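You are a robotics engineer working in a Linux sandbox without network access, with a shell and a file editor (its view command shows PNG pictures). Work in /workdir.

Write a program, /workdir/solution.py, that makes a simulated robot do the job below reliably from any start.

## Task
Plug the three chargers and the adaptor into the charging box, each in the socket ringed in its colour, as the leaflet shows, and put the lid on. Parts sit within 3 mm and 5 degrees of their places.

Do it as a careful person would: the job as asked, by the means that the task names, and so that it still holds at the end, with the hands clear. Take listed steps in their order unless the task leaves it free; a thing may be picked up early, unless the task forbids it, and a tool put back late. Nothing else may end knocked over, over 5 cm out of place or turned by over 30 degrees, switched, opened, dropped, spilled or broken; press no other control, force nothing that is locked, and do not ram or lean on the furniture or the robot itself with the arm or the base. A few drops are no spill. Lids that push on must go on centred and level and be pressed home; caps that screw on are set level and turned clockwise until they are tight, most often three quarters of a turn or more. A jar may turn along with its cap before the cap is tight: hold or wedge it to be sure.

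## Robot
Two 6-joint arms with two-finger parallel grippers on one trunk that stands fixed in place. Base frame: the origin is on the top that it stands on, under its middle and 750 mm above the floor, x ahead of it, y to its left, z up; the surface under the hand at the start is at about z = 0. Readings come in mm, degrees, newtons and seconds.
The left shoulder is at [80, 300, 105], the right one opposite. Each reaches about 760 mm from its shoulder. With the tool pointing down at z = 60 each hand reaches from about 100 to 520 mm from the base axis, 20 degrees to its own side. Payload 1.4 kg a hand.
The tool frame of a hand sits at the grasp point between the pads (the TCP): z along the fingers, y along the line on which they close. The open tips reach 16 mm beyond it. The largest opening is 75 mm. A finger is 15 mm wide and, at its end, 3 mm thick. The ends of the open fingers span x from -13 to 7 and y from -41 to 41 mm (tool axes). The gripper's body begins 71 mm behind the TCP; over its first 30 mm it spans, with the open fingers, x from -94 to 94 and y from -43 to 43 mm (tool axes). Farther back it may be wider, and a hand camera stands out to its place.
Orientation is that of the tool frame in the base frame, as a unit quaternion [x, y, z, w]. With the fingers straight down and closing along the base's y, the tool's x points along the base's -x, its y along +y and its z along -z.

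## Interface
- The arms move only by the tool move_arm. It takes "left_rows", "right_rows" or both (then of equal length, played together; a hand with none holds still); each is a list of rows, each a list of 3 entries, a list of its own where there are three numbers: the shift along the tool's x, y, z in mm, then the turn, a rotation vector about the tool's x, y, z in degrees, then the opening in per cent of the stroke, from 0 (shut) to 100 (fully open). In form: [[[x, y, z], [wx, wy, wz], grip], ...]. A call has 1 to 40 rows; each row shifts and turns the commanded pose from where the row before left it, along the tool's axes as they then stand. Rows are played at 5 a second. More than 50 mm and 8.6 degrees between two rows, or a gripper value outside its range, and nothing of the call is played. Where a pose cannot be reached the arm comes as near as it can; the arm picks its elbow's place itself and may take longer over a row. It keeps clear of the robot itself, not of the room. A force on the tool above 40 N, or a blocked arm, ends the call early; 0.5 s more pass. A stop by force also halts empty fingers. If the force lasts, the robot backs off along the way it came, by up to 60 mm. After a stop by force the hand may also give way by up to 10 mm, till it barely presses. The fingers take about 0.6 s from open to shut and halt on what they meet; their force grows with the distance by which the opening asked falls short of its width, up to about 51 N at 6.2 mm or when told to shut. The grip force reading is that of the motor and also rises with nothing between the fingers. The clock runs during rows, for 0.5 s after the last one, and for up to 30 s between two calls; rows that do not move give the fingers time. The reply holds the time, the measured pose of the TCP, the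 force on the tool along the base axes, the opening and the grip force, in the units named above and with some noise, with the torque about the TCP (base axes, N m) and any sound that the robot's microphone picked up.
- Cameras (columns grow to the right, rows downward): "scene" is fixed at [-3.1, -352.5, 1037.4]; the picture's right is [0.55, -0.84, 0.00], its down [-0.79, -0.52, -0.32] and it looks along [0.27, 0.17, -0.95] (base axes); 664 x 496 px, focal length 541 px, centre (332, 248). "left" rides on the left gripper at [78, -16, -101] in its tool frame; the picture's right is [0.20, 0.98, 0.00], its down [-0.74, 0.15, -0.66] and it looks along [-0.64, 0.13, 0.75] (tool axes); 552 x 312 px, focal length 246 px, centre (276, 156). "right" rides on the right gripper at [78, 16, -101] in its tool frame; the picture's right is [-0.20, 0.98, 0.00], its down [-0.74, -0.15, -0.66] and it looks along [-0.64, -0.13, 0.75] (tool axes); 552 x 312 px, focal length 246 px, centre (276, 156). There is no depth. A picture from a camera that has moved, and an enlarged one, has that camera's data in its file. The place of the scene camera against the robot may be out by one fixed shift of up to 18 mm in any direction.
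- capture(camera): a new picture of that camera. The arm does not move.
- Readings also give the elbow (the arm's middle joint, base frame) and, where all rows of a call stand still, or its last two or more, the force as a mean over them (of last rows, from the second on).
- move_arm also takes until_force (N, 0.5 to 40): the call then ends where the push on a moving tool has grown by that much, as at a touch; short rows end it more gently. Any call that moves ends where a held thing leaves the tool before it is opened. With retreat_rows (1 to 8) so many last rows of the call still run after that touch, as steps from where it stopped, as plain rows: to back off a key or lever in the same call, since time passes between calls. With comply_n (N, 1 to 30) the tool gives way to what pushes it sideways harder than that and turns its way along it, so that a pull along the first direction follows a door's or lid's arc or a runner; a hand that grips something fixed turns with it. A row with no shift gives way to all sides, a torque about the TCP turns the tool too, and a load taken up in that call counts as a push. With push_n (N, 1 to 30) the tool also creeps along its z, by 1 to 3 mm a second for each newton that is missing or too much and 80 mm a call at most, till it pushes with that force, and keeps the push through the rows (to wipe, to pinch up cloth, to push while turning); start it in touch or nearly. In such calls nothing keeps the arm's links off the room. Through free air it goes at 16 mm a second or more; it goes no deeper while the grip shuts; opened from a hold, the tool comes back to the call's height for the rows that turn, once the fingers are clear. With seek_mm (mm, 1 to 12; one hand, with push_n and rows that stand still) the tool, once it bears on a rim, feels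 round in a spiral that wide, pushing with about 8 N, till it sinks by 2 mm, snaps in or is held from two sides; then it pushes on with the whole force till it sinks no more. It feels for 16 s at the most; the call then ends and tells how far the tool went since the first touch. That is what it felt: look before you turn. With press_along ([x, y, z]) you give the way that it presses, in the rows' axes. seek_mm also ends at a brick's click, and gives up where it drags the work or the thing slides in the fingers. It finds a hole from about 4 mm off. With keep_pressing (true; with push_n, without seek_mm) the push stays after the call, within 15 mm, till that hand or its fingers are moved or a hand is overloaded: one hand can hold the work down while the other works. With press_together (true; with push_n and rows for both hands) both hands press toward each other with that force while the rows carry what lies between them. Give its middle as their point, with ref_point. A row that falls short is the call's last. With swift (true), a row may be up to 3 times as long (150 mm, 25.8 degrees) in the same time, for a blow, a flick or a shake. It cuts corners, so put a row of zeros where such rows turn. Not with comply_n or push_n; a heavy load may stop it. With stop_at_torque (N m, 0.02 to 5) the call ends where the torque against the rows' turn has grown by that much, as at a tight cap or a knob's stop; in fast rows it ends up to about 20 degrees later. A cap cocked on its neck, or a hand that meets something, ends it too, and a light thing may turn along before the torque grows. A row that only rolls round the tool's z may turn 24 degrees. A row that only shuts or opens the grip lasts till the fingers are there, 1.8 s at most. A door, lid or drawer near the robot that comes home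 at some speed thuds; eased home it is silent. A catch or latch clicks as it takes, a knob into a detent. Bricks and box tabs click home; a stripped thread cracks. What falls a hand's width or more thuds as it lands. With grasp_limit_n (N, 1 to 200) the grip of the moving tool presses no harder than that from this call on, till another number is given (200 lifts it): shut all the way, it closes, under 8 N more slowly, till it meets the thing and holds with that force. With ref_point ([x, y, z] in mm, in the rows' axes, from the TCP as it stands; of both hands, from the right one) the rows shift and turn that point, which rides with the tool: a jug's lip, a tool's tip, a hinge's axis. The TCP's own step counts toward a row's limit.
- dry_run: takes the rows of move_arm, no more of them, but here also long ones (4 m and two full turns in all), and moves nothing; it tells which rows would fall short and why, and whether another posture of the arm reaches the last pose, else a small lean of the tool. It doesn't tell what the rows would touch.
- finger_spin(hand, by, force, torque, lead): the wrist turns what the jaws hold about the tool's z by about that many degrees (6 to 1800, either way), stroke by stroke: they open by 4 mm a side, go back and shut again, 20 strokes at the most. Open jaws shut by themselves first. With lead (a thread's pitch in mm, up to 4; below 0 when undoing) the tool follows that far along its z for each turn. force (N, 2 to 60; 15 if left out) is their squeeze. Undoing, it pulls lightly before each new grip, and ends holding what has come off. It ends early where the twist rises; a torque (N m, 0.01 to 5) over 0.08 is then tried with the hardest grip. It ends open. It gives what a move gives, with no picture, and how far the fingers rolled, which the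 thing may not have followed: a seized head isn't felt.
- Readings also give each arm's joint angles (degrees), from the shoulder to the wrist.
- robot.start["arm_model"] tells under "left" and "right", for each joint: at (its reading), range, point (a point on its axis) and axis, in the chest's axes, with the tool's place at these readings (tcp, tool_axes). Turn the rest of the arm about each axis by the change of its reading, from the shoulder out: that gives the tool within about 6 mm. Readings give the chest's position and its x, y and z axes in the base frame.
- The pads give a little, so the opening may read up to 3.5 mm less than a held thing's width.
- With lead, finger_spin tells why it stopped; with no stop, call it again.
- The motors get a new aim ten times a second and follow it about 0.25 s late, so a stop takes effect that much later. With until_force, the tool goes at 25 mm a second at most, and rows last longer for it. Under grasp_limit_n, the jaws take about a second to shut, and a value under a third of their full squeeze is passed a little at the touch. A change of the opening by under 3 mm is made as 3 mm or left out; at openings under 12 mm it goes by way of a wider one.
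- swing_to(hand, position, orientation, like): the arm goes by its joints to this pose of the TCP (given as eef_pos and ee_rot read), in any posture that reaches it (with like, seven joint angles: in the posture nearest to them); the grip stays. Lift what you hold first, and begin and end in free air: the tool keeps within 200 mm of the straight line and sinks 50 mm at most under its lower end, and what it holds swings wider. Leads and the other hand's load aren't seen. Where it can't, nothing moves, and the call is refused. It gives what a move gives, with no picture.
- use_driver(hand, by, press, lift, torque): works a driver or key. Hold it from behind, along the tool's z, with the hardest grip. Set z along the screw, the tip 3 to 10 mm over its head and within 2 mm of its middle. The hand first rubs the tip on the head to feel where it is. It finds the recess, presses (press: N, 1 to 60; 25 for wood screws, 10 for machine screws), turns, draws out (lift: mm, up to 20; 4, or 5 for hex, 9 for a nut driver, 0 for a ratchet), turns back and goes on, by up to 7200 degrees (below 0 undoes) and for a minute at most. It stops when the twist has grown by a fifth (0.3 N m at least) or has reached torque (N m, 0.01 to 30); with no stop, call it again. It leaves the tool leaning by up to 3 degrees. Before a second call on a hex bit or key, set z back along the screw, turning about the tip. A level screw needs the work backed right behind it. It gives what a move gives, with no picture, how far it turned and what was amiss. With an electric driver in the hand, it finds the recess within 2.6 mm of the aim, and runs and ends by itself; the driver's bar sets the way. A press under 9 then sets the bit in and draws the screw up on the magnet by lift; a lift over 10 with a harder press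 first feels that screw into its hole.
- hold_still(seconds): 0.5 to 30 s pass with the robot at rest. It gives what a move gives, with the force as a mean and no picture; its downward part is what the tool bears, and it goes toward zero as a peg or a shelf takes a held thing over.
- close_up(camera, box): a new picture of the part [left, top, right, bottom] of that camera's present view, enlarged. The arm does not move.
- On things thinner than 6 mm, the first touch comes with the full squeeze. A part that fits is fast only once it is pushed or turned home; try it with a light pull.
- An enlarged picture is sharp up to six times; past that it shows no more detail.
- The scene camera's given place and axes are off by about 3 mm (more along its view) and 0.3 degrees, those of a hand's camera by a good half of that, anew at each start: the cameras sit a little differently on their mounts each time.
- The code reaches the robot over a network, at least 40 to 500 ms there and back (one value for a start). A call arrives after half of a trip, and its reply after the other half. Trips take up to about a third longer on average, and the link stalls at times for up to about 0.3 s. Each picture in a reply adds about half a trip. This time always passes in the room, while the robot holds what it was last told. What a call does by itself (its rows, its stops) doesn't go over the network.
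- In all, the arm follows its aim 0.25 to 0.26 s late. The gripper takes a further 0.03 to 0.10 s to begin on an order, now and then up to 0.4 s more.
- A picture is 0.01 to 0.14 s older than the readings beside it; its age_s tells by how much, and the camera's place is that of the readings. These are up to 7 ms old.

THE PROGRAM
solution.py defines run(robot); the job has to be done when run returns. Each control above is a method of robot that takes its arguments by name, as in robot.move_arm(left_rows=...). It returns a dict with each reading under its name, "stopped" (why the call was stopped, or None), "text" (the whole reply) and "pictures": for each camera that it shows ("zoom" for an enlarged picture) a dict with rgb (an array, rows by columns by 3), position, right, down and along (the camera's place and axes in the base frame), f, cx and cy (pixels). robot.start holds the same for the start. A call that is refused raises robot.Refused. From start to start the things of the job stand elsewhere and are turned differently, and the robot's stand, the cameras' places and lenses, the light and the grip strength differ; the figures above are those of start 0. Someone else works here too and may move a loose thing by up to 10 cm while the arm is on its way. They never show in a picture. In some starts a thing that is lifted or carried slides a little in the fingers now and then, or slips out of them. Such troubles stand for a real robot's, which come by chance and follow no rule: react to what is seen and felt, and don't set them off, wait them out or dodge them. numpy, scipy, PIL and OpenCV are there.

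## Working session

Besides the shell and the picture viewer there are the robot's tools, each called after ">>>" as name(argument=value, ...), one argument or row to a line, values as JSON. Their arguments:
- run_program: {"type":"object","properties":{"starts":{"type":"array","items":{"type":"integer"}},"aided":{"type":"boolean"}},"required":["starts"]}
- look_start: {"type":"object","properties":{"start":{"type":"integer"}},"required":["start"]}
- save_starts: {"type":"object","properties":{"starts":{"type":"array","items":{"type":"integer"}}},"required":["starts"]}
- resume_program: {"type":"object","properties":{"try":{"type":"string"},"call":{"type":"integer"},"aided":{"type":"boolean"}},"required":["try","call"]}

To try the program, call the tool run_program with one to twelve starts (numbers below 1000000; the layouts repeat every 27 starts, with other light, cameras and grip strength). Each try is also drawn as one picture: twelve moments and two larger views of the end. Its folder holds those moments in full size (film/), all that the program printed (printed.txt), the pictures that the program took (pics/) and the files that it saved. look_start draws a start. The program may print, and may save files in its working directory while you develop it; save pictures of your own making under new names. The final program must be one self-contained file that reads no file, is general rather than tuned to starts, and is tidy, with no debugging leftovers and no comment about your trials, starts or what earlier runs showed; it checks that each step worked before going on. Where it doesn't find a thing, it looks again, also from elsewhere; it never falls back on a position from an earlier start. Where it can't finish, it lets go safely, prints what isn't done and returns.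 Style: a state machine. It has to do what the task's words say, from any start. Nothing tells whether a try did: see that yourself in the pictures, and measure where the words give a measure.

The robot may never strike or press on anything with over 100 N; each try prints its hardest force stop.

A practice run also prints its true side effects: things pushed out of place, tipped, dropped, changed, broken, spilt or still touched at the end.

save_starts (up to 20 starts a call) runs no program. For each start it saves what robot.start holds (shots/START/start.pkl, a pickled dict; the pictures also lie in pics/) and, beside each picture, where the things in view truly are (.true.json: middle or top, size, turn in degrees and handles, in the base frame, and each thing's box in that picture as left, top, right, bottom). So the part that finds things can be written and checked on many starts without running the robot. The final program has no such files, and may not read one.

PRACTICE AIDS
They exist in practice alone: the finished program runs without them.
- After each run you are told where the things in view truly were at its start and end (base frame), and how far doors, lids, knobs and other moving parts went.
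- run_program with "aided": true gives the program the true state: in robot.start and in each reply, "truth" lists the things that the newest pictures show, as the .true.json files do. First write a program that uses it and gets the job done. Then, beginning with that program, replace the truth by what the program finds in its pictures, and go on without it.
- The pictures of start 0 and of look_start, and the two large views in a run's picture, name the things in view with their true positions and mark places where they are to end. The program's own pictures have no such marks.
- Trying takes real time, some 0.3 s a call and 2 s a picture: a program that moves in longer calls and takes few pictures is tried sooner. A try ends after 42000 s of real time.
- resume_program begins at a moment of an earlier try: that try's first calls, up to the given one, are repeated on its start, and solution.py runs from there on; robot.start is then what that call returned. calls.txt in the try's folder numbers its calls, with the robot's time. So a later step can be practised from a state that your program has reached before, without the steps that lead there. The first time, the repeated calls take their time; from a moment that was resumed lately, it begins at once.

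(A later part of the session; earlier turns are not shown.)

```bash
cd /workdir && cat src/40_arm.py src/50_vision.py
```

```text
# ---------------------------------------------------------------- moving an arm

class Arm:
    """One arm: its calibrated kinematics, what it holds, and its moves."""

    # Doubt about the joints' zeros, the base's place and lean, and the camera's place.
    DOUBT = np.r_[np.radians([2.0] * 6), 10, 10, 4, np.radians([0.4, 0.4, 0.05]), 1.2, 1.2, 1.2]

    def __init__(self, link, side):
        self.link, self.side = link, side
        self.errors, self.sightings = np.zeros(len(self.DOUBT)), []
        self.opening = STROKE
        self.held = None
        self.in_hand = None
        self.home = self.upright(50 if side == "left" else -20)
        self.aimed = self.joints()  # the command, as joint readings

    @staticmethod
    def upright(yaw):
        """Joint readings with the hand drawn in, high over the table."""
        return np.radians([yaw, -10, 8, 85, 0, 0])

    def reading(self, name):
        return self.link.readings[f"{self.side}_{name}"]

    def width(self):
        return float(self.reading("width"))

    def joints(self):
        read = pose(Rotation.from_quat(self.reading("ee_rot")).as_matrix(), self.reading("eef_pos"))
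        return solve_joints(pose(None, -BASES[self.side]) @ read)

    def base(self, errors=None):
        return nudged(pose(None, BASES[self.side]), (self.errors if errors is None else errors)[6:12])

    def mount(self, errors=None):
        return pose(None, (self.errors if errors is None else errors)[12:]) @ camera_mount(self.side)

    def tool(self, q=None, errors=None):
        """Where the tool truly is at these joint readings."""
        errors = self.errors if errors is None else errors
        return self.base(errors) @ link_frames((self.joints() if q is None else q) + errors[:6])[3]

    def solve(self, tool):
        return solve_joints(inverse(self.base()) @ tool) - self.errors[:6]

    def forget(self):
        self.errors, self.sightings = np.zeros(len(self.DOUBT)), []

    def calibrate(self, camera):
        """Refit the arm's errors, given where its camera truly is now."""
        self.sightings.append((self.joints(), camera))
        q = np.array([joints for joints, _ in self.sightings])
        seen = np.array([where for _, where in self.sightings])

        def misfit(scaled):
            errors = scaled * self.DOUBT
            tools, true = self.tool(q, errors), seen @ inverse(self.mount(errors))
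            turns = Rotation.from_matrix(true[:, :3, :3] @ np.swapaxes(tools[:, :3, :3], 1, 2))
            misses = np.c_[(true - tools)[:, :3, 3] / 1.0, np.degrees(turns.as_rotvec()) / 0.3]
            return np.r_[(misses / (1 + misses ** 2 / 9) ** 0.25).ravel(), scaled]

        self.errors = least_squares(misfit, self.errors / self.DOUBT).x * self.DOUBT

    def balls(self, q, opening):
        """Centres (n, m, 3) and radii (m) of the balls of hand and links; the links come last."""
        *links, tool = [self.base() @ frame for frame in link_frames(np.atleast_2d(q) + self.errors[:6])]
        parts = [(tool, hand_balls(self.side, opening))] + list(zip(links[::-1], LINK_BALLS[::-1]))
        return (np.concatenate([carry(frame, balls[:, :3]) for frame, balls in parts], 1),
                np.concatenate([balls[:, 3] for _, balls in parts]))

    def grip_value(self):
        return float(np.clip(100 * self.opening / STROKE, 0, 100))

    def play(self, path, **options):
        """Command a path of joint readings, one row each; returns why it stopped early, or None."""
        tools = link_frames(np.vstack([self.aimed, path]))[3]
        steps = inverse(tools[:-1]) @ tools[1:]
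        turns = np.degrees(Rotation.from_matrix(steps[:, :3, :3]).as_rotvec())
        rows = [[step[:3, 3].round(3).tolist(), twist.round(3).tolist(), self.grip_value()]
                for step, twist in zip(steps, turns)]
        for first in range(0, len(rows), 40):
            stopped = self.link.move(self.side, rows[first:first + 40], **options)
            self.aimed = self.joints() if stopped else path[:first + 40][-1]
            if stopped:
                return stopped
        return None

    def go(self, path):
        """Move through free air along a path that begins where the arm is."""
        stopped = self.play(np.vstack([in_rows([self.aimed, self.joints()])[:-1], path]))
        self.aimed = self.joints()
        if stopped:
            raise Setback(f"the {self.side} arm was stopped on its way: {stopped}")

    def set_opening(self, opening):
        self.opening = min(opening, STROKE)
        self.play([self.aimed] * 3)

    def line(self, goal, pace=20.0, **options):
        """Move the command straight on by as much as the tool lacks of a pose, by pace mm a row."""
        distance, angle = gap(self.tool(), goal)
        count = math.ceil(max(distance / pace, angle / 6, 1))
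        start, step = self.tool(self.aimed), offset(self.tool(), goal)
        path = self.solve(np.array([nudged(start, step * k / count) for k in range(1, count + 1)]))
        if joint_margin(path[-1]) < -4 or np.isnan(path).any():
            raise Setback(f"the {self.side} arm cannot reach its aim")
        return self.play(np.vstack([path, path[-1]]), **options)

    def settle(self, goal, within=1.0, tries=4, pace=20.0):
        """Move to a pose and make up for the joints' friction, which is worst in height."""
        for _ in range(tries):
            miss = offset(self.tool(), goal)
            if np.linalg.norm(miss * (1, 1, 0.4, 40, 40, 60)) < within:
                break
            stopped = self.line(goal, pace)
            if stopped:
                raise Setback(f"the {self.side} arm was stopped: {stopped}")

    def steer(self, q, rows):
        """Move the command evenly to joint readings, whether or not the tool can follow."""
        rows = max(rows, len(in_rows([self.aimed, q])))
        return self.play(np.vstack([np.linspace(self.aimed, q, rows + 1)[1:], q, q]))

    def relax(self):
        """Take back what was commanded beyond where the tool has got to."""
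        self.steer(self.joints(), 2)

    def push(self):
        """The force with which the tool bears down."""
        return float(self.reading("wrist_force")[2])


class Link:
    """The calls to the robot, its newest readings, and what it has heard."""

    def __init__(self, robot):
        self.robot, self.sounds = robot, ""
        self.readings = {name: value for name, value in robot.start.items() if name != "pictures"}

    def move(self, side, rows, **options):
        try:
            reply = self.robot.move_arm(**{f"{side}_rows": rows}, **options)
        except self.robot.Refused as refusal:
            raise Setback(f"a move was refused: {refusal}") from None
        self.readings.update(reply)
        self.sounds += "".join(line for line in reply["text"].splitlines() if line.startswith("heard"))
        return reply["stopped"]

    def picture(self, camera, box=None):
        if box is None:
            return self.robot.capture(camera=camera)["pictures"][camera]
        return self.robot.close_up(camera=camera, box=box)["pictures"]["zoom"]


# ---------------------------------------------------------------- pictures

# Colours against the table's wood, in logarithms: the range of brightness,
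# then the middle and the width of red-green and of yellow-blue.
PAINTS = {
    "wood": ((-0.9, 0.7), (0.0, 0.06), (0.02, 0.11)),
    "blue": ((-1.1, 0.4), (-0.45, 0.15), (-0.95, 0.28)),
    "black": ((-3.0, -0.2), (-0.11, 0.08), (-0.36, 0.15)),
    "pink": ((-0.5, 0.7), (0.23, 0.10), (-0.28, 0.13)),
    "grey": ((-0.9, 0.0), (-0.14, 0.05), (-0.42, 0.11)),
    "brown": ((-1.3, 0.0), (0.21, 0.09), (0.15, 0.22)),
    "pale": ((-0.2, 0.7), (-0.06, 0.05), (-0.19, 0.08)),
    "white": ((0.3, 1.2), (-0.11, 0.05), (-0.35, 0.09)),
    "plain": ((-0.5, 0.9), (-0.10, 0.06), (-0.35, 0.11)),
}
BINS = 8  # directions of edges


def tones(rgb):
    red, green, blue = np.moveaxis(np.log(rgb + np.float32(8)), -1, 0)
    return np.stack([(red + green + blue) / 3, red - green, (red + green) / 2 - blue], -1)


def wood_tone(rgb):
    """The table's colour in a camera's picture."""
    light, red, yellow = (all_tones := tones(rgb[::3, ::3].reshape(-1, 3))).T
    wooden = (yellow > 0.25) & (yellow < 0.9) & (red > 0) & (red < 0.3) & (light > 4.2)
    return np.median(all_tones[wooden], 0) if wooden.mean() > 0.03 else np.array([4.95, 0.12, 0.38])


def contrast(change):
    """The size of a change of colour, in which hue counts for more than shade."""
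    red, green, blue = np.moveaxis(change, -1, 0)
    return np.sqrt(((red + green + blue) / 3) ** 2 + 4 * (red - green) ** 2 + ((red + green) - 2 * blue) ** 2 / 2)


class View:
    """A picture and its camera's pose; fingers and balls are parts of the robot that may be in it."""

    def __init__(self, picture, camera, wood, fingers=(), balls=()):
        self.rgb = cv2.GaussianBlur(picture["rgb"].astype(np.float32), (0, 0), 0.7)
        self.f, self.centre = picture["f"], np.array([picture["cx"], picture["cy"]]) - 0.5
        self.size = np.array(self.rgb.shape[1::-1])
        self.pose, self.eye, self.fingers, self.maps = camera, camera[:3, 3], fingers, {}
        self.clear = np.ones(self.rgb.shape[:2], np.float32)
        for piece in fingers:
            cv2.fillConvexPoly(self.clear, cv2.convexHull(self.project(piece).round().astype(np.int32)), 0.0)
        for *centre, radius in balls:
            if (depth := self.depth(centre)) > 2 * radius:
                cv2.circle(self.clear, self.project(centre).astype(int).tolist(), int(self.f * radius / depth), 0.0, -1)
        light, red, yellow = (tones(self.rgb[::4, ::4]) - wood).reshape(-1, 3).T
        wooden = (np.abs(red) < 0.06) & (np.abs(yellow) < 0.09)
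        exposure = np.median(light[wooden]).clip(-0.35, 0.35) if wooden.mean() > 0.15 else 0
        self.wood = (wood + (exposure, 0, 0)).astype(np.float32)

    def depth(self, points):
        return (points - self.eye) @ self.pose[:3, 2]

    def project(self, points):
        local = (points - self.eye) @ self.pose[:3, :3]
        return self.centre + self.f * local[..., :2] / np.maximum(local[..., 2:], 1.0)

    def inside(self, pixels, border=2):
        return ((pixels >= border) & (pixels <= self.size - 1 - border)).all(-1)

    def sample(self, image, pixels):
        """The image's values at a two-dimensional array of pixels; 0 outside."""
        return cv2.remap(image, pixels.astype(np.float32), None, cv2.INTER_LINEAR)

    def shows(self, points):
        """Which of a two-dimensional array of points lie in the picture, clear of the robot."""
        return (self.sample(self.clear, self.project(points)) > 0.9) & (self.depth(points) > 20)

    def likeness(self, paint):
        """How like a paint each pixel is, from 0 to 1."""
        if paint not in self.maps:
            light, red, yellow = np.moveaxis(tones(self.rgb) - self.wood, -1, 0)
            (darkest, lightest), reds, yellows = PAINTS[paint]
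            misfit = (((light - light.clip(darkest, lightest)) / 0.15) ** 2
                      + ((red - reds[0]) / reds[1]) ** 2 + ((yellow - yellows[0]) / yellows[1]) ** 2)
            self.maps[paint] = 1 / (1 + (misfit / 4) ** 2)
        return self.maps[paint]

    def edge_map(self, spread):
        """For each direction, how strong an edge lies within about `spread` pixels, from 0 to 1."""
        if spread == 0 and 0 not in self.maps:
            light = cv2.GaussianBlur(self.rgb.mean(2), (0, 0), 3) + 40
            dx, dy = (cv2.Sobel(self.rgb, -1, *order, scale=1 / 4) for order in ((1, 0), (0, 1)))
            across = np.array([cv2.GaussianBlur(contrast(dx * math.cos(a) + dy * math.sin(a)) / light, (0, 0), 0.7)
                               for a in np.arange(BINS) * math.pi / BINS])
            strength = np.maximum(across - np.roll(across, BINS // 2, 0), 0) ** 2
            self.maps[0] = strength / (strength + max(0.05, 2 * np.median(across)) ** 2)
        elif spread not in self.maps:
            disc = cv2.getStructuringElement(cv2.MORPH_ELLIPSE, (spread // 2 * 2 + 1,) * 2)
            self.maps[spread] = np.array([cv2.GaussianBlur(cv2.dilate(layer, disc), (0, 0), spread / 1.5)
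                                          for layer in self.edge_map(0)])
        return self.maps[spread]


class Doubt:
    """How a pose may be off: by shifts (mm) along and turns (degrees) about a frame's axes."""

    def __init__(self, frame, shifts, turns):
        self.parts = [(frame, np.r_[np.broadcast_to(shifts, 3), np.radians(np.broadcast_to(turns, 3))])]

    def also(self, frame, shifts, turns):
        self.parts += Doubt(frame, shifts, turns).parts
        return self

    def count(self):
        return 6 * len(self.parts)

    def poses(self, start, scores):
        """The poses that lie off the start by these rows of standard scores."""
        for k, (frame, sizes) in enumerate(self.parts):
            steps = scores[:, 6 * k:6 * k + 6] * sizes
            moves = np.tile(np.eye(4), (len(steps), 1, 1))
            moves[:, :3, :3], moves[:, :3, 3] = Rotation.from_rotvec(steps[:, 3:]).as_matrix(), steps[:, :3]
            start = frame @ moves @ inverse(frame) @ start
        return start


class Sketch:
    """The edges and painted patches of a thing that a view should show, in the thing's frame."""

    def __init__(self, view, thing, where, others, held=False):
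        self.view, self.held = view, held
        eye = carry(inverse(where), view.eye)
        edges = [np.c_[rows, np.tile((0, part), (len(rows), 1))]
                 for part, rows in enumerate(block.edges(eye, thing.spacing) for block in thing.blocks)]
        patches = [(block.paint, block.patches(eye, 3 * thing.spacing)) for block in thing.blocks if block.paint]
        for middle, inner, outer, paint in thing.marks:
            angles = np.linspace(0, 2 * math.pi, 36 if inner else 12, endpoint=False)
            rays = np.c_[np.cos(angles), np.sin(angles), np.zeros(len(angles))]
            edges += [np.c_[middle + radius * rays, np.cross(rays, (0, 0, 1)), rays, np.tile((1.5, sign, -1), (len(rays), 1))]
                      for radius, sign in ((inner, -1), (outer, 1)) if radius]
            patches += [(paint, middle + (inner + outer) / 2 * rays[::3])] * bool(paint)
        edges = np.vstack(edges)
        self.whole = edges[:, 9].sum()

        def shown(points):
            placed = carry(where, points)
            hidden = np.zeros(len(points), bool)
            for block in thing.blocks:
                hidden |= block.hides(eye, points, 0.1 + 0.42 * block.radius)
            for block in others:
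                hidden |= block.hides(view.eye, placed, 0.1)
            for piece in view.fingers if held else ():
                hidden |= covered(ConvexHull(piece).equations, view.eye, placed, 2.2)
            return ~hidden

        edges = edges[shown(edges[:, :3])]
        self.points, self.directions, self.outward = edges[:, :3], edges[:, 3:6], edges[:, 6:9]
        self.weights, self.signs, self.parts = edges[:, 9:].T  # a sign tells the lighter side
        outline = (self.parts == 0) & (self.weights == 1) & (isinstance(thing, Plug) and not held)
        self.halo = (thing.name, self.points[outline] + 4 * self.outward[outline])
        self.patches = [(paint, points[shown(points)]) for paint, points in patches if len(points)]
        self.place(where)

    def place(self, where):
        """Find the edges' pixels and outward normals in the picture."""
        self.pixels = self.view.project(carry(where, self.points))
        along, out = (self.view.project(carry(where, self.points + step / 10)) - self.pixels
                      for step in (self.directions, self.outward))
        self.normals = unit(along[:, ::-1] * (-1, 1))
        self.normals *= np.where((self.normals * out).sum(1, keepdims=True) < 0, -1, 1)
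        self.scales = self.view.f / np.maximum(self.view.depth(carry(where, self.points)), 1.0)  # pixels a mm

    def look_up(self, points, poses):
        """Rows and columns of the points under each pose, and which of them can be seen."""
        pixels = self.view.project(carry(poses, points))
        columns, rows = np.moveaxis(pixels.round().clip(0, self.view.size - 1).astype(int), -1, 0)
        return rows, columns, self.view.inside(pixels) * (1.0 if self.held else self.view.clear[rows, columns])

    def strength(self, poses, spread, pick):
        """For each pose: the weight of the picked edges that are in sight, and their mean strength."""
        bins = np.round(np.arctan2(*self.normals[pick].T[::-1]) * BINS / math.pi).astype(int) % BINS
        rows, columns, seen = self.look_up(self.points[pick], poses)
        seen = seen * self.weights[pick]
        return seen.sum(1), (self.view.edge_map(spread)[bins, rows, columns] * seen).sum(1) / (seen.sum(1) + 1e-6)

    def likeness(self, poses, patches):
        """For each pose: how like their paints the patches in sight are."""
        likes, counts = np.zeros((2, len(poses)))
        for paint, points in patches:
            if len(points):
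                rows, columns, seen = self.look_up(points[::1 + len(points) // 40], poses)
                likes += (self.view.likeness(paint)[rows, columns] * seen).sum(1) / (seen.sum(1) + 1)
                counts += seen.sum(1) / (seen.sum(1) + 1)
        return likes / (counts + 1e-6)

    def merit(self, poses, spread, every=1):
        """How well each pose explains the picture: near 0.8 at best, near 0 by chance."""
        weight, strength = self.strength(poses, spread, slice(None, None, every))
        colour = 0.5 * (self.likeness(poses, self.patches) - 0.5) - 0.5 * self.likeness(poses, [self.halo])
        return (every * weight / self.whole) ** 0.35 * (strength - 0.3 + colour)

    def slopes(self, doubt, start, scores):
        """How the edges' pixels move with the doubt's scores: (edges, 2, scores)."""
        poses = doubt.poses(start, np.vstack([scores, scores + 1e-3 * np.eye(len(scores))]))
        pixels = self.view.project(carry(poses, self.points))
        return np.moveaxis(pixels[1:] - pixels[0], 0, -1) / 1e-3

    def search(self, reach):
        """How far along its normal each edge truly lies, in pixels, and how clear it is."""
        view = self.view
        steps = np.arange(-reach - 1, reach + 1.01, 0.25)
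        lines = self.pixels[:, None] + steps[:, None] * self.normals[:, None]
        beside = (self.normals[:, ::-1] * (-1, 1) * np.where(self.signs == 0, 1.3, 0.5)[:, None])[:, None]
        colours = sum(view.sample(view.rgb, lines + k * beside) for k in (-1, 0, 1)) / 3
        lightest = colours.min(2)
        change = np.where(self.signs[:, None] == 0, contrast(colours[:, 6:] - colours[:, :-6]),
                          self.signs[:, None] * (lightest[:, 6:] - lightest[:, :-6]))
        change = change / (colours.mean((1, 2))[:, None] + 40)
        before, middle, after, steps = change[:, :-2], change[:, 1:-1], change[:, 2:], steps[4:-4]
        peaks = np.maximum(middle, 0) * (middle >= before) * (middle > after)
        best = (np.sqrt(peaks) * np.exp(-0.5 * (steps / reach) ** 2)).argmax(1)
        before, middle, after, peaks = (a[np.arange(len(best)), best] for a in (before, middle, after, peaks))
        found = steps[best] + 0.125 * ((before - after) / (before + after - 2 * middle - 1e-9)).clip(-1, 1)
        usable = view.inside(lines[:, [0, -1]]).all(1)
        if not self.held:
            usable &= view.sample(view.clear, lines[:, ::4]).min(1) > 0.5
        return found, usable * peaks ** 2 / (peaks ** 2 + 0.06 ** 2)


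class Fit:
    """A thing's pose that best explains a view, starting from a guess with its doubt."""

    def __init__(self, view, thing, start, doubt, others=(), held=False):
        self.view, self.thing, self.start, self.doubt = view, thing, start, doubt
        self.others, self.held = others, held
        self.scores, self.pose = np.zeros(doubt.count()), start
        self.sketch = self.sketched()
        self.merit = -1.0

    def sketched(self):
        return Sketch(self.view, self.thing, self.pose, self.others, self.held)

    def adopt(self, scores):
        self.scores, self.pose = scores, self.doubt.poses(self.start, scores[None])[0]

    def scatter(self, tries):
        """Search the whole doubt at random, then ever nearer to the best tries."""
        sketch, count = self.sketch, self.doubt.count()
        shown = self.view.inside(sketch.pixels, -20)
        if shown.sum() < 8:
            return self
        slopes = sketch.slopes(self.doubt, self.start, self.scores)[shown].reshape(-1, count)
        stiffness = slopes.T @ slopes / len(slopes)
        spread = 2 ** round(np.clip(math.log2(math.sqrt(np.trace(stiffness)) / 3 + 1e-3), 1, 3))
        chance = np.random.default_rng(0)
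        scores = np.vstack([self.scores, 1.2 * chance.standard_normal((tries, count))])
        for size in (spread, spread, max(2, spread // 2), 2):
            merits = sketch.merit(self.doubt.poses(self.start, scores), size, 1 + len(sketch.points) // 150)
            merits = merits - 0.004 * (scores ** 2).sum(1)
            leaders = scores[np.argsort(-merits)[:2 + tries // 300]]
            narrow = np.linalg.cholesky(np.linalg.inv(4 * np.eye(count) + 6 * stiffness / size ** 2))
            jitter = chance.standard_normal((len(leaders), 60, count)) @ narrow.T
            scores = np.vstack([leaders, (leaders[:, None] + jitter).reshape(-1, count)])
        self.adopt(leaders[0])
        self.merit = merits.max()
        return self

    def polish(self):
        """Draw the model's edges onto the picture's by robust least squares."""
        for round_, reach in enumerate((4, 3, 3, 2, 2, 1.5, 1.5)):
            if round_ in (0, 3):
                self.sketch = self.sketched()
            sketch = self.sketch
            if len(sketch.points) < 8:
                return self
            sketch.place(self.pose)
            found, clear = sketch.search(reach)
            slopes = np.einsum("ni,nik->nk", sketch.normals, sketch.slopes(self.doubt, self.start, self.scores))
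            noise = np.hypot(0.6, 0.4 * sketch.scales)
            step = np.zeros(len(self.scores))
            for _ in range(4):
                misses = found - slopes @ step
                weights = sketch.weights * clear / (1 + (misses / (0.5 * reach)) ** 2) ** 2 / noise ** 2
                step = np.linalg.solve(slopes.T @ (slopes * weights[:, None]) + np.eye(len(step)),
                                       slopes.T @ (weights * found) - self.scores)
            self.adopt(self.scores + step)
        sketch.place(self.pose)
        self.merit = sketch.merit(self.pose[None], 0)[0] - 0.002 * self.scores @ self.scores
        return self

    def pins(self):
        """How many edge points of a plug's pins are in sight, and their strength."""
        return [value[0] for value in self.sketch.strength(self.pose[None], 0, self.sketch.parts > 0)]
```

```bash
cd /workdir && cat src/55_eyes.py
```

```text
# ---------------------------------------------------------------- finding things

CELL = 4.0
GRID = np.stack(np.meshgrid(np.arange(-140, 760, CELL), np.arange(-1000, 900, CELL), [0.0], indexing="ij"), -1)[:, :, 0]


def in_sight(view, height):
    """Which cells of the table a view shows well, at a height over it."""
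    points = GRID + (0, 0, height)
    return view.shows(points) & (unit(view.eye - points)[..., 2] > 0.36)


def from_above(view, paint, height):
    """A paint's likeness over the table's cells, as though all lay at one height."""
    return view.sample(view.likeness(paint), view.project(GRID + (0, 0, height)))


class TableMap:
    """Where bare wood has been seen, and where it ends at the leaflet and the wall."""

    LEAFLET_SLOPE = 0.42  # mm that it leans back for each mm of height

    def __init__(self):
        self.bare, self.plain = np.zeros((2,) + GRID.shape[:2], bool)
        self.far, self.side = np.full(GRID.shape[1], GRID[-1, 0, 0]), GRID[0, 0, 1]

    def note(self, view, solids):
        """Add what a view shows; returns the cells that it shows bare."""
        seen = in_sight(view, 0)
        for block in solids:
            seen[seen] &= ~block.hides(view.eye, GRID[seen], -8.0)
        bare = ndimage.binary_opening(seen & (from_above(view, "wood", 0) > 0.5), iterations=2)
        islands, _ = ndimage.label(bare)
        bare &= np.bincount(islands.ravel())[islands] * CELL ** 2 > 6000
        self.bare |= bare
        self.plain |= seen & (from_above(view, "plain", 0) > 0.5)
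        ahead = GRID[:, 0, 0] > 330
        far = self.first_wall(self.plain[ahead], self.bare[ahead], GRID[ahead, 0, 0])
        self.far = ndimage.minimum_filter1d(ndimage.median_filter(far, 25), 13)
        beside = GRID[0, :, 1] < BASES["right"][1] - 120
        along = (GRID[:, 0, 0] > 0) & (GRID[:, 0, 0] < 400)
        plain, bare_ = (cells[along][:, beside].T[::-1] for cells in (self.plain, self.bare))
        self.side = np.percentile(self.first_wall(plain, bare_, GRID[0, beside, 1][::-1]), 70)
        return bare

    @staticmethod
    def first_wall(plain, bare, places):
        """For each column, the first place from which on it is white or grey instead of wood."""
        coming = [ndimage.uniform_filter1d(cells.astype(float), 25, 0, origin=-12) for cells in (plain, bare)]
        wall = plain & ~bare & (coming[0] > 0.25) & (coming[1] < 0.08)
        return np.where(wall.any(0), places[wall.argmax(0)], places[-1])

    def room(self, points):
        far = np.interp(points[..., 1], GRID[0, :, 1], self.far)
        return np.minimum(0.92 * (far + self.LEAFLET_SLOPE * points[..., 2] - points[..., 0]),
                          points[..., 1] - self.side)

    def is_bare(self, points):
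        rows, columns = ((points[:, :2] - GRID[0, 0, :2]) / CELL).round().astype(int).T
        return self.bare[rows.clip(0, len(GRID) - 1), columns.clip(0, GRID.shape[1] - 1)].mean() > 0.9

    def bare_spots(self, radius):
        bare = ndimage.distance_transform_edt(ndimage.binary_closing(self.bare, iterations=2)) * CELL > radius
        return GRID[::5, ::5][bare[::5, ::5], :2]


def likely_spots(view, thing, free, count):
    """Poses from above (x, y, yaw) at which the view's colours best match the thing's."""
    small = isinstance(thing, Plug)
    rest = thing.resting("back", 0, 0, 0) if small else np.eye(4)
    parts = [(block.paint, block.corners().min(0), block.corners().max(0), 1.0)
             for block in thing.solids(rest) if block.paint]
    parts += [(paint, np.subtract(middle, outer), np.add(middle, (outer, outer, 0)), 1.5)
              for middle, _, outer, paint in thing.marks if paint in ("blue", "pink")]
    reach = int(max(np.abs([low[:2], high[:2]]).max() for _, low, high, _ in parts) / CELL) + 9
    cells = np.moveaxis(np.mgrid[-reach:reach + 1, -reach:reach + 1], 0, -1) * CELL
    yaws = range(0, 180, 45) if small else range(0, 360 if thing.marks else 180, 5)
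    matches = np.zeros((len(yaws),) + GRID.shape[:2], np.float32)
    for paint, low, high, weight in parts:
        height = high[2] * (0.7 if small else 1)
        layer = np.where(in_sight(view, height), from_above(view, paint, height), np.float32(0.05))
        for match, yaw in zip(matches, yaws):
            local = cells @ turn("z", yaw)[:2, :2]
            beyond = np.maximum(low[:2] - local, local - high[:2]).max(-1)
            inner, rim = beyond <= 0, np.abs(beyond - (25 if small else 10)) < 6
            match += weight * cv2.filter2D(layer, -1, inner / inner.sum() - rim / rim.sum())
    best = np.where(free, matches.max(0), 0)
    if small:
        wooden = in_sight(view, 0) * np.maximum(from_above(view, "wood", 0), from_above(view, "brown", 0))
        best *= np.minimum(0.3 + 1.5 * cv2.filter2D(wooden, -1, rim / rim.sum()), 1)
    peaks = np.argwhere((best == ndimage.maximum_filter(best, 11)) & (best > 0.12))
    peaks = sorted(map(tuple, peaks), key=lambda cell: -best[cell])[:count]
    return [(*GRID[cell][:2], yaws[matches[(slice(None),) + cell].argmax()]) for cell in peaks]


class Eyes:
    """The cameras: takes views, and finds the world's things in them."""

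    SURE, PLAUSIBLE = 0.55, 0.38  # merits of a fit

    def __init__(self, link, world):
        self.link, self.world = link, world
        pictures = link.robot.start["pictures"]
        self.lenses = {name: (p["f"], (p["cx"], p["cy"]), np.array(p["rgb"].shape[1::-1])) for name, p in pictures.items()}
        self.woods = {name: wood_tone(picture["rgb"]) for name, picture in pictures.items()}
        scene = pictures["scene"]
        axes = Rotation.from_matrix(np.c_[scene["right"], scene["down"], scene["along"]])
        self.scene_pose = pose(axes.as_matrix(), scene["position"])

    def register(self):
        """Correct the scene camera's place by where it sees the arms' feet."""
        fit = Fit(self.view("scene"), make_feet(), np.eye(4), Doubt(shift(60), 10, 0.3)).scatter(3000).polish()
        if fit.merit > 0.05:
            self.scene_pose = inverse(fit.pose) @ self.scene_pose

    def camera_pose(self, camera):
        arm = self.world.arms.get(camera)
        return arm.tool() @ arm.mount() if arm else self.scene_pose

    def view(self, camera, around=None, sharpest=3.0):
        """A new view, enlarged round some points to `sharpest` pixels a mm at the most."""
        where, (f, centre, size), box = self.camera_pose(camera), self.lenses[camera], None
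        if around is not None:
            local = carry(inverse(where), around)
            pixels = (f * local[:, :2] / np.maximum(local[:, 2:], 20) + centre).clip(0, size)
            part = max((np.ptp(pixels, axis=0) / size).max(), f / abs(local[:, 2].mean()) / sharpest, 0.18)
            if part < 0.85:
                corner = ((pixels.min(0) + pixels.max(0) - part * size) / 2).clip(0, size - part * size)
                box = np.r_[corner, corner + part * size].round().astype(int).tolist()
        fingers, balls = [], []
        for arm in self.world.arms.values():
            centres, radii = arm.balls(arm.joints(), arm.width())
            balls += [(*BASES[arm.side][:2], z, 45) for z in (30, 90)]
            if arm.side == camera:
                fingers = [carry(arm.tool(), piece) for piece in finger_outlines(arm.width())]
            else:
                balls += np.c_[centres[0], radii + 6][radii > 4].tolist()
        return View(self.link.picture(camera, box), where, self.woods[camera], fingers, balls)

    def doubt(self, camera, frame, shifts, turns):
        """Doubt about a thing in a frame of its own, with that about the camera's pose."""
        doubt = Doubt(frame, shifts, turns)
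        if camera not in self.world.arms:
            return doubt.also(frame, (3, 3, 7), 0.4)
        arm = self.world.arms[camera]
        looseness = (10.0, 6.0, 3.5, 2.5, 1.8, 1.4, 1.0)[min(len(arm.sightings), 6)]
        return doubt.also(arm.tool(), 1.3 * looseness, 0.35 * looseness)

    def others(self, thing):
        """The blocks that may hide a thing."""
        blocks = [block for other in self.world.things([thing]) for block in other.solids()]
        for arm in self.world.arms.values():
            if arm.held not in (None, thing):
                blocks += arm.held.solids(arm.tool() @ arm.in_hand)
        return blocks

    @staticmethod
    def grounded(fit):
        """A fit's pose with the camera's part of the doubt taken out along the line of sight."""
        resting = fit.doubt.poses(fit.start, np.r_[fit.scores[:6], np.zeros(6)][None])[0]
        seen, eye = fit.pose[:3, 3] + (0, 0, 20), fit.view.eye
        resting[:2, 3] = (eye + (seen - eye) * (resting[2, 3] + 20 - eye[2]) / (seen[2] - eye[2]))[:2]
        return resting

    def fit(self, camera, view, thing, start, shifts, turns):
        """An unrefined fit, doubtful about level axes through the thing's middle."""
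        middle = carry(start, thing.middle)
        frame = standing(*middle[:2], heading(start), middle[2])
        return Fit(view, thing, start, self.doubt(camera, frame, shifts, turns), self.others(thing))

    def plug_guesses(self, view, plug, point, faces):
        """Resting poses of a plug whose middle lies on the ray through a point."""
        ray, holder, box = point - view.eye, self.world.holder, self.world.box

        def on_ray(height):
            return view.eye + ray * (height - view.eye[2]) / ray[2]

        floors = [0.0]
        if box.pose is not None and (np.abs(carry(inverse(box.pose), on_ray(50))[:2]) < (50, 125)).all():
            floors.append(STRIP_TOP)
        guesses = []
        for face, floor in itertools.product(faces, floors):
            spot = on_ray(carry(plug.resting(face, 0, 0, 0, floor), plug.middle)[2])
            guesses += [plug.resting(face, *spot[:2], yaw, floor) for yaw in range(0, 360, 15)]
        if holder.pose is not None:
            x, y, _ = carry(inverse(holder.pose), on_ray(RAIL_TOP + plug.middle[2]))
            if abs(y) < 25 and abs(x) < 150:
                guesses += [holder.pose @ plug.resting("bottom", x, 0, yaw, RAIL_TOP)
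                            for yaw in ((0,) if plug.symmetric else (0, 180))]
        return guesses

    def want_of_pins(self, fit):
        """The merit that a plug's fit loses where no pins are seen to tell it from a plain block."""
        count, strength = fit.pins()
        if count > 8:
            return 0.4 * max(0.0, 0.6 - strength)
        return 0.0 if fit.pose[2, 2] > 0.9 else 0.08

    def identify(self, camera, plug, point, odd_poses=False):
        """The best fit of a plug near a point, whichever way it lies."""
        view = self.view(camera, Block(point - 48, point + 48).corners(), 2.4)
        rounds = [("back",) if plug.symmetric else ("back", "front")] + [("left", "right", "top")] * odd_poses
        best = None
        for faces in rounds:
            fits = [self.fit(camera, view, plug, guess, (5, 5, 0.3), (0.5, 0.5, 6)).scatter(150)
                    for guess in self.plug_guesses(view, plug, point, faces)]
            fits = sorted(fits, key=lambda fit: -fit.merit)[:8]
            fits = [self.fit(camera, view, plug, fit.pose, (2, 2, 0.3), (0.5, 0.5, 3)).polish() for fit in fits]
            for fit in sorted(fits, key=lambda fit: -fit.merit)[:3]:
                leaning = self.fit(camera, view, plug, fit.pose, 3, (7, 7, 4)).scatter(900).polish()
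                leaning.merit -= 0.05
                fits.append(leaning)
            for fit in fits:
                fit.merit -= self.want_of_pins(fit)
            best = max(fits + [best] * bool(best), key=lambda fit: fit.merit)
            if best.merit > self.SURE:
                break
        return best

    def locate(self, camera, thing, guess, shifts, turns):
        """The fit of a big thing near a guess."""
        around = thing.corners(guess)
        view = self.view(camera, np.vstack([around + shifts * 3, around - shifts * 3]))
        return self.fit(camera, view, thing, guess, (shifts, shifts, 0.1), (0.1, 0.1, turns)).scatter(3000).polish()

    def search(self, camera, view, thing, odd_poses=False):
        """The best fit of a thing anywhere in a view, or None."""
        best = None
        free = self.world.table.room(GRID) > 5
        taken = [other.solids()[0] for other in self.world.things([thing]) if isinstance(other, Plug)]
        for block in taken + FIXTURES[:-1]:
            free &= block.distance(GRID + (0, 0, 20)) > 5
        for place in thing.not_at:
            free &= np.linalg.norm(GRID[..., :2] - place[:2], axis=-1) > 35
        for x, y, yaw in likely_spots(view, thing, free, 6 if isinstance(thing, Plug) else 3):
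            if isinstance(thing, Plug):
                fit = self.identify(camera, thing, np.array([x, y, 0.7 * thing.size[1]]), odd_poses)
            else:
                fit = self.locate(camera, thing, standing(x, y, yaw), 9, 2.5)
            if fit.merit > (best.merit if best else self.PLAUSIBLE):
                best = fit
            if fit.merit > self.SURE:
                break
        return best

    def track(self, camera, thing, shifts, turns, near=None):
        """The fit of a thing that should be where it was, in a view of it or of the part near a point."""
        around = thing.corners() if near is None else Block(near - 70, near + 70).corners()
        view = self.view(camera, np.vstack([around + 12, around - 12]))
        return self.fit(camera, view, thing, thing.pose, shifts, turns).scatter(900).polish()

    def held(self, arm, view, shifts, turns):
        """The fit of what an arm holds; the fingers leave it free only in their own plane."""
        doubt = Doubt(arm.tool() @ shift(z=8), (shifts, 0.7, shifts), (0.8, turns, 0.8))
        return Fit(view, arm.held, arm.tool() @ arm.in_hand, doubt, self.others(arm.held), True).scatter(900).polish()
```

```bash
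cd /workdir && cat src/60_planning.py
```

```text
# ---------------------------------------------------------------- free space

# The arms' feet and shoulders, and the camera's pole between them.
FIXTURES = make_feet().blocks + [
    Post(shift(x, y, z), radius, height) for x, y, z, radius, height in (
        [(x, y, z, radius, 70) for x, y, _ in BASES.values() for z, radius in ((0, 37), (70, 50))]
        + [(0, 0, 0, 51, 55), (0, 0, 0, 35, 105)])] + [Block((-300, -24, 0), (20, 24, 900))]
CLUTTER = 35.0  # the height of things that are no part of the job


class World:
    """What is known of the table, and how much room an arm has over it."""

    def __init__(self, arms):
        self.arms = arms
        self.box, self.holder, self.lid = make_box(), make_holder(), make_lid()
        self.plugs = make_plugs()
        self.table = TableMap()

    def things(self, without=()):
        return [thing for thing in [self.box, self.holder, self.lid] + self.plugs
                if thing.pose is not None and thing not in without
                and all(thing is not arm.held for arm in self.arms.values())]

    def solids(self, without=()):
        blocks = [block for thing in self.things(without) for block in thing.solids()]
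        if self.box.pose is not None:
            cord = self.box.pose @ standing(55, -108, -30)
            blocks.append(Block((0, -12, 0), (300, 12, 20), frame=cord))
        return blocks + FIXTURES

    def seats(self, thing):
        """The poses in which a plug or the lid may end."""
        if thing is self.lid:
            return [self.box.pose @ standing(0, 0, yaw, BOX_HEIGHT - LID_LIP) for yaw in (90, -90)]
        yaws = (90, -90) if thing.symmetric else (90,)
        return [self.box.pose @ standing(0, SOCKETS[thing.name], yaw, STRIP_TOP) for yaw in yaws]

    def plugged_in(self, plug, seat):
        """From now on the plug is part of the box."""
        self.box.blocks.append(plug.blocks[0].at(seat))
        self.plugs.remove(plug)

    def distance(self, points, radii, solids):
        """Room (n) that rows of balls (n, m, 3) have from the solids, the leaflet and the walls."""
        room = (self.table.room(points) - radii).min(1)
        low, high = (points - radii[:, None]).min(1), (points + radii[:, None]).max(1)
        for block in solids:
            corners = block.corners()
            near = ((low < corners.max(0) + 40) & (high > corners.min(0) - 40)).all(1)
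            if near.any():
                room[near] = np.minimum(room[near], (block.distance(points[near]) - radii).min(1))
        return np.minimum(room, 40.0)

    def room(self, arm, q, opening, without=(), load=None):
        """Room from the things and height over the table at each of the joint readings q."""
        points, radii = arm.balls(q, opening)
        upper = len(LINK_BALLS[0])
        own, own_radii = points[:, -upper:], radii[-upper:]
        points, radii = points[:, :-upper], radii[:-upper]
        hand = len(radii) - len(LINK_BALLS[1]) - len(LINK_BALLS[2])
        bulky = np.flatnonzero(radii[:hand] > 15)
        apart = np.linalg.norm(points[:, bulky, None] - own[:, None], axis=-1)
        room = (apart - radii[bulky, None] - own_radii).min((1, 2))
        if load is not None:
            points = np.concatenate([points, carry(arm.tool(np.atleast_2d(q)), load)], 1)
            radii = np.r_[radii, np.zeros(len(load))]
        for other in self.arms.values():
            if other is not arm:
                centres, sizes = other.balls(other.home, STROKE)
                for centre, size in zip(centres[0, sizes > 20], sizes[sizes > 20]):
                    apart = np.linalg.norm(points[:, radii > 15] - centre, axis=-1)
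                    room = np.minimum(room, (apart - radii[radii > 15] - size - 25).min(1))
        room = np.minimum(room, self.distance(points, radii, self.solids(without)))
        return room, (points[..., 2] - radii).min(1)


def raised(arm, q, height):
    """Joint readings that lift the tool straight up, letting it lean out where it must."""
    path = [q]
    while (tool := arm.tool(path[-1]))[2, 3] < height - 1:
        outward = np.array([math.sin(path[-1][0]), -math.cos(path[-1][0]), 0])
        rise = [0, 0, min(15, height - tool[2, 3])]
        options = arm.solve(np.array([nudged(tool, np.r_[rise, lean * outward])
                                      for lean in np.radians(np.arange(0, 12, 1.5))]))
        fine = joint_margin(options) >= min(2.5, joint_margin(path[-1]))
        if not fine.any():
            break
        path.append(options[fine.argmax()])
    return path


def route(world, arm, goal, wanted=20.0):
    """Rows to the joint readings `goal` along the lowest path with room to spare."""
    start = arm.joints()
    load = None if arm.held is None else carry(arm.in_hand, arm.held.surface())
    opening = arm.width()

    def drawn_in(q, posture):
        return np.r_[q[0], np.radians(posture), q[4:]]

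    def candidates():
        yield [start, goal]
        for posture in (None, (0, 8, 62), (-15, 10, 55), (-35, 25, 50)):
            for height in (85, 115, 145, 185, 240):
                up, down = raised(arm, start, height), raised(arm, goal, height)[::-1]
                middle = [drawn_in(q, posture) for q in (up[-1], down[0])] if posture else []
                yield up + middle + down

    best, best_spare = None, -np.inf
    for corners in candidates():
        rows = in_rows(corners)
        fine = np.vstack([start, rows])
        fine = np.vstack([np.linspace(a, b, 4)[:-1] for a, b in zip(fine[:-1], fine[1:])])
        room, height = world.room(arm, fine, opening, load=load)
        room = np.minimum(room, height - CLUTTER)
        hand = carry(arm.tool(fine), [(0, 0, 0)])[:, 0]
        need = np.minimum.reduce([np.full(len(room), wanted)] + [
            room[end] - 2 + 0.15 * np.linalg.norm(hand - hand[end], axis=1) for end in (0, -1)])
        spare = (room - need).min()
        if spare >= 0:
            return rows
        if spare > best_spare and (room >= min(3, room[0] - 1, room[-1] - 1)).all():
            best, best_spare = rows, spare
    if best is None:
        raise Setback(f"no free way for the {arm.side} arm")
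    return best


def viewpoints(world, arm, targets, distances, clutter=CLUTTER):
    """Joint readings from which the arm's camera sees the targets over its fingers, and their costs."""
    point, mount = targets.mean(0), arm.mount()
    ray = mount[:3, :3] @ unit((0, -0.3, 1))
    tools = np.array([pose(None, point) @ turn("z", yaw) @ turn("y", 180 + tilt) @ pose(None, -mount[:3, 3] - far * ray)
                      for yaw in range(0, 360, 15) for tilt in range(-30, 41, 10) for far in distances])
    q = arm.solve(tools)
    tools, q = tools[joint_margin(q) > 3], q[joint_margin(q) > 3]
    if not len(q):
        return q, np.zeros(0)
    load = None if arm.held is None else carry(arm.in_hand, arm.held.surface())
    room, height = world.room(arm, q, arm.width(), load=load)
    room = np.minimum(room, height - clutter)
    eyes = (tools @ mount)[:, :3, 3]
    slant = np.degrees(np.arccos(unit(eyes - point)[:, 2]))
    blocks = world.solids()
    hidden = [np.any([block.hides(eye, targets, 0.5) for block in blocks], 0).mean() for eye in eyes]
    costs = (slant / 40) ** 2 + 4 * np.array(hidden) + 15 / np.maximum(room, 1)
    safe = room > (15 if arm.sightings else 35)
    return q[safe], costs[safe]


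# ---------------------------------------------------------------- grasps and regrasps

class Grasp:
    """The tool's pose in a thing's frame, with the width that the fingers close on."""

    def __init__(self, frame, width, cost=0.0):
        self.frame, self.width, self.cost = frame, width, cost

    def opening(self, spare):
        return min(STROKE, self.width + 2 * spare)

    def squared(self, frame):
        """What becomes of a nearby tool pose when the fingers close and centre the thing."""
        closing = self.frame[:3, 1]
        along = unit(frame[:3, 2] - closing * (frame[:3, 2] @ closing))
        place = frame[:3, 3] + closing * ((self.frame[:3, 3] - frame[:3, 3]) @ closing)
        return pose(np.c_[np.cross(closing, along), closing, along], place)


def plug_grasps(plug):
    """Grasps across a plug's width or depth, from all round and to three depths."""
    grasps = []
    for axis, sign, angle in itertools.product((0, 1), (1, -1), range(-178, 180, 4)):
        closing, sideways = sign * np.eye(3)[axis], np.eye(3)[1 - axis]
        along = math.sin(math.radians(angle)) * sideways - math.cos(math.radians(angle)) * np.eye(3)[2]
        across = np.cross(closing, along)
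        middle = plug.middle * (1, 1, 1) if axis == 0 else plug.middle * (0.5, 1, 1)
        inside = plug.size / 2 - 5.0 - 6.5 * np.abs(across)
        for depth, cost in ((10, 0.0), (3, 0.2), (-1, 0.6)) if abs(angle) < 32 else ((10, 0.0),):
            tip = middle + np.clip(depth * along, -inside, inside)
            frame = pose(np.c_[across, closing, along], tip - FINGER_TIP * along)
            grasps.append(Grasp(frame, plug.size[axis], cost))
    return grasps


def lid_grasps():
    """Grasps across the middle of the lid's handle."""
    tip = shift(z=LID_TOP + 6)
    return [Grasp(tip @ turn("z", yaw) @ turn("y", 180 + tilt) @ shift(z=-FINGER_TIP), HANDLE_WIDTH)
            for yaw in (0, 180) for tilt in range(-36, 37, 4)]


class Station:
    """A pose in which a thing can rest: on the table, in the holder, in its socket or on the box's rim."""

    TILTS = {"table": (-63, 52), "holder": (-63, 52), "socket": (-31, 3), "rim": (-37, 37)}  # > 0: camera up

    def __init__(self, kind, where, cost=0.0):
        self.kind, self.pose, self.cost = kind, where, cost
        self.final = kind in ("socket", "rim")


def grasp_costs(world, arm, thing, stations, grasps):
    """How awkward each grasp is at each station; infinite where it cannot be made."""
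    frames = np.array([grasp.frame for grasp in grasps])
    costs = np.full((len(stations), len(grasps)), np.inf)
    widths = np.array([grasp.width for grasp in grasps])
    for kind in {station.kind for station in stations}:
        rows = np.array([i for i, station in enumerate(stations) if station.kind == kind])
        tools = np.array([stations[i].pose for i in rows])[:, None] @ frames
        tilt = np.degrees(np.arctan2(tools[..., 2, 0], -tools[..., 2, 2]))
        low, high = Station.TILTS[kind]
        i, j = np.nonzero((np.abs(tools[..., 2, 1]) < 0.45) & (tilt > low) & (tilt < high))
        if not len(i):
            continue
        tools, tilt = tools[i, j], tilt[i, j]
        q = arm.solve(tools)
        margin = np.minimum(joint_margin(q), joint_margin(arm.solve(shift(z=35) @ tools)))
        if stations[rows[0]].final:
            pressed = joint_margin(q + 35 * push_lead(q, (0, 0, 20)))
            margin = np.minimum(margin, np.maximum(pressed + 3, 3.01))
        for width in np.unique(widths):
            k = np.flatnonzero((margin > 3) & (widths[j] == width))
            if not len(k):
                continue
            opening = min(STROKE, width + (5 if kind == "socket" else 9))
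            room, height = world.room(arm, q[k], opening, without=[thing])
            cost = 1 + 3 / np.maximum(room, 0.1) + 2 / (margin[k] - 2) + 1 / np.maximum(height, 0.1)
            if kind == "socket":
                pins_abreast = np.abs(frames[j[k], 0, 1]) > 0.7
                cost += np.where(pins_abreast, ((tilt[k] + 14) / 14) ** 2, 1 + ((tilt[k] + 22) / 14) ** 2)
            else:
                cost += (tilt[k] / (25 if kind == "rim" else 70)) ** 2
            costs[rows[i[k]], j[k]] = np.where((room > 1.0) & (height > 1.5), cost, np.inf)
    return costs + [grasp.cost for grasp in grasps] + [[station.cost] for station in stations]


class Regrasps:
    """The cheapest chain of grasps and stations that brings a plug or the lid to its seat."""

    def __init__(self, world, thing, with_table):
        self.world, self.thing, self.arms = world, thing, list(world.arms.values())
        if thing is world.lid:
            self.grasps = lid_grasps()
            self.stations = [Station("rim", seat) for seat in world.seats(thing)]
        else:
            self.grasps = plug_grasps(thing)
            self.stations = [Station("socket", seat) for seat in world.seats(thing)] + self.holder_stations()
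        self.stations += self.table_stations() if with_table else []
        self.costs = np.hstack([grasp_costs(world, arm, thing, self.stations, self.grasps) for arm in self.arms])
        self.remaining = np.array([0 if station.final else np.inf for station in self.stations])
        for _ in range(4):
            self.onward = (self.costs + self.remaining[:, None]).min(0)
            self.remaining = np.minimum(self.remaining, (self.costs + self.onward).min(1))

    def room_for(self, where, without=()):
        points = carry(where, self.thing.surface())[None]
        return self.world.distance(points, np.zeros(points.shape[1]), self.world.solids([self.thing, *without]))[0]

    def holder_stations(self):
        holder, stations = self.world.holder, []
        if holder.pose is None:
            return []
        for x, yaw in itertools.product(range(-105, 106, 15), (0, 180)):
            where = holder.pose @ standing(x, 0, yaw, RAIL_TOP) @ shift(-self.thing.middle[0])
            if self.room_for(where, [holder]) > 12:
                stations.append(Station("holder", where, abs(x) / 600))
        return stations

    def table_stations(self):
        """Free places on bare wood, near the way that the thing has to go."""
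        world, thing = self.world, self.thing
        spots = world.table.bare_spots(60 if thing is world.lid else 40)
        flat = np.c_[spots, np.full(len(spots), 15.0)][:, None]
        spots = spots[world.distance(flat, np.array([45.0]), world.solids([thing])) > 12]
        toward = world.box if thing is world.lid or world.holder.pose is None else world.holder
        detour = sum(np.linalg.norm(spots - end.pose[:2, 3], axis=1) for end in (thing, toward))
        chosen = []
        for k in np.argsort(detour):
            if len(chosen) < 16 and all(np.linalg.norm(spots[k] - spots[c]) > 65 for c in chosen):
                chosen.append(k)
        if thing is world.lid:
            rests = [standing(0, 0, yaw) for yaw in range(0, 360, 30)]
        else:
            faces = ("back", "front") if thing.face() in ("top", "bottom") else (thing.face(),)
            rests = [thing.resting(face, 0, 0, yaw) for face in faces for yaw in range(0, 360, 30)]
        stations = [Station("table", shift(*spots[k]) @ rest, 0.5 + detour[k] / 1000) for k in chosen for rest in rests]
        return [station for station in stations if thing is not world.lid
                or (self.room_for(station.pose) > 15 and world.table.is_bare(carry(station.pose, thing.surface())))]

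    def first_grasp(self, shunned=()):
        """Cost, arm and grasp with which to take the thing from where it is."""
        here = [Station("table", self.thing.pose)]
        total = self.onward + np.hstack([
            grasp_costs(self.world, arm, self.thing, here, self.grasps)[0] for arm in self.arms])
        options = list(itertools.product(self.arms, self.grasps))
        for side, frame in shunned:
            total += [2.0 * (arm.side == side and gap(grasp.frame, frame)[1] < 10) for arm, grasp in options]
        best = int(total.argmin())
        return (total[best], *options[best])

    def next_station(self, arm, grasp, shunned=()):
        """Cost and station to which the arm best takes the thing that it holds with this grasp."""
        total = grasp_costs(self.world, arm, self.thing, self.stations, [grasp])[:, 0] + self.remaining
        for where in shunned:
            total += [2.0 * (not s.final and gap(s.pose, where)[0] < 25) for s in self.stations]
        best = int(total.argmin())
        return total[best], self.stations[best]
```

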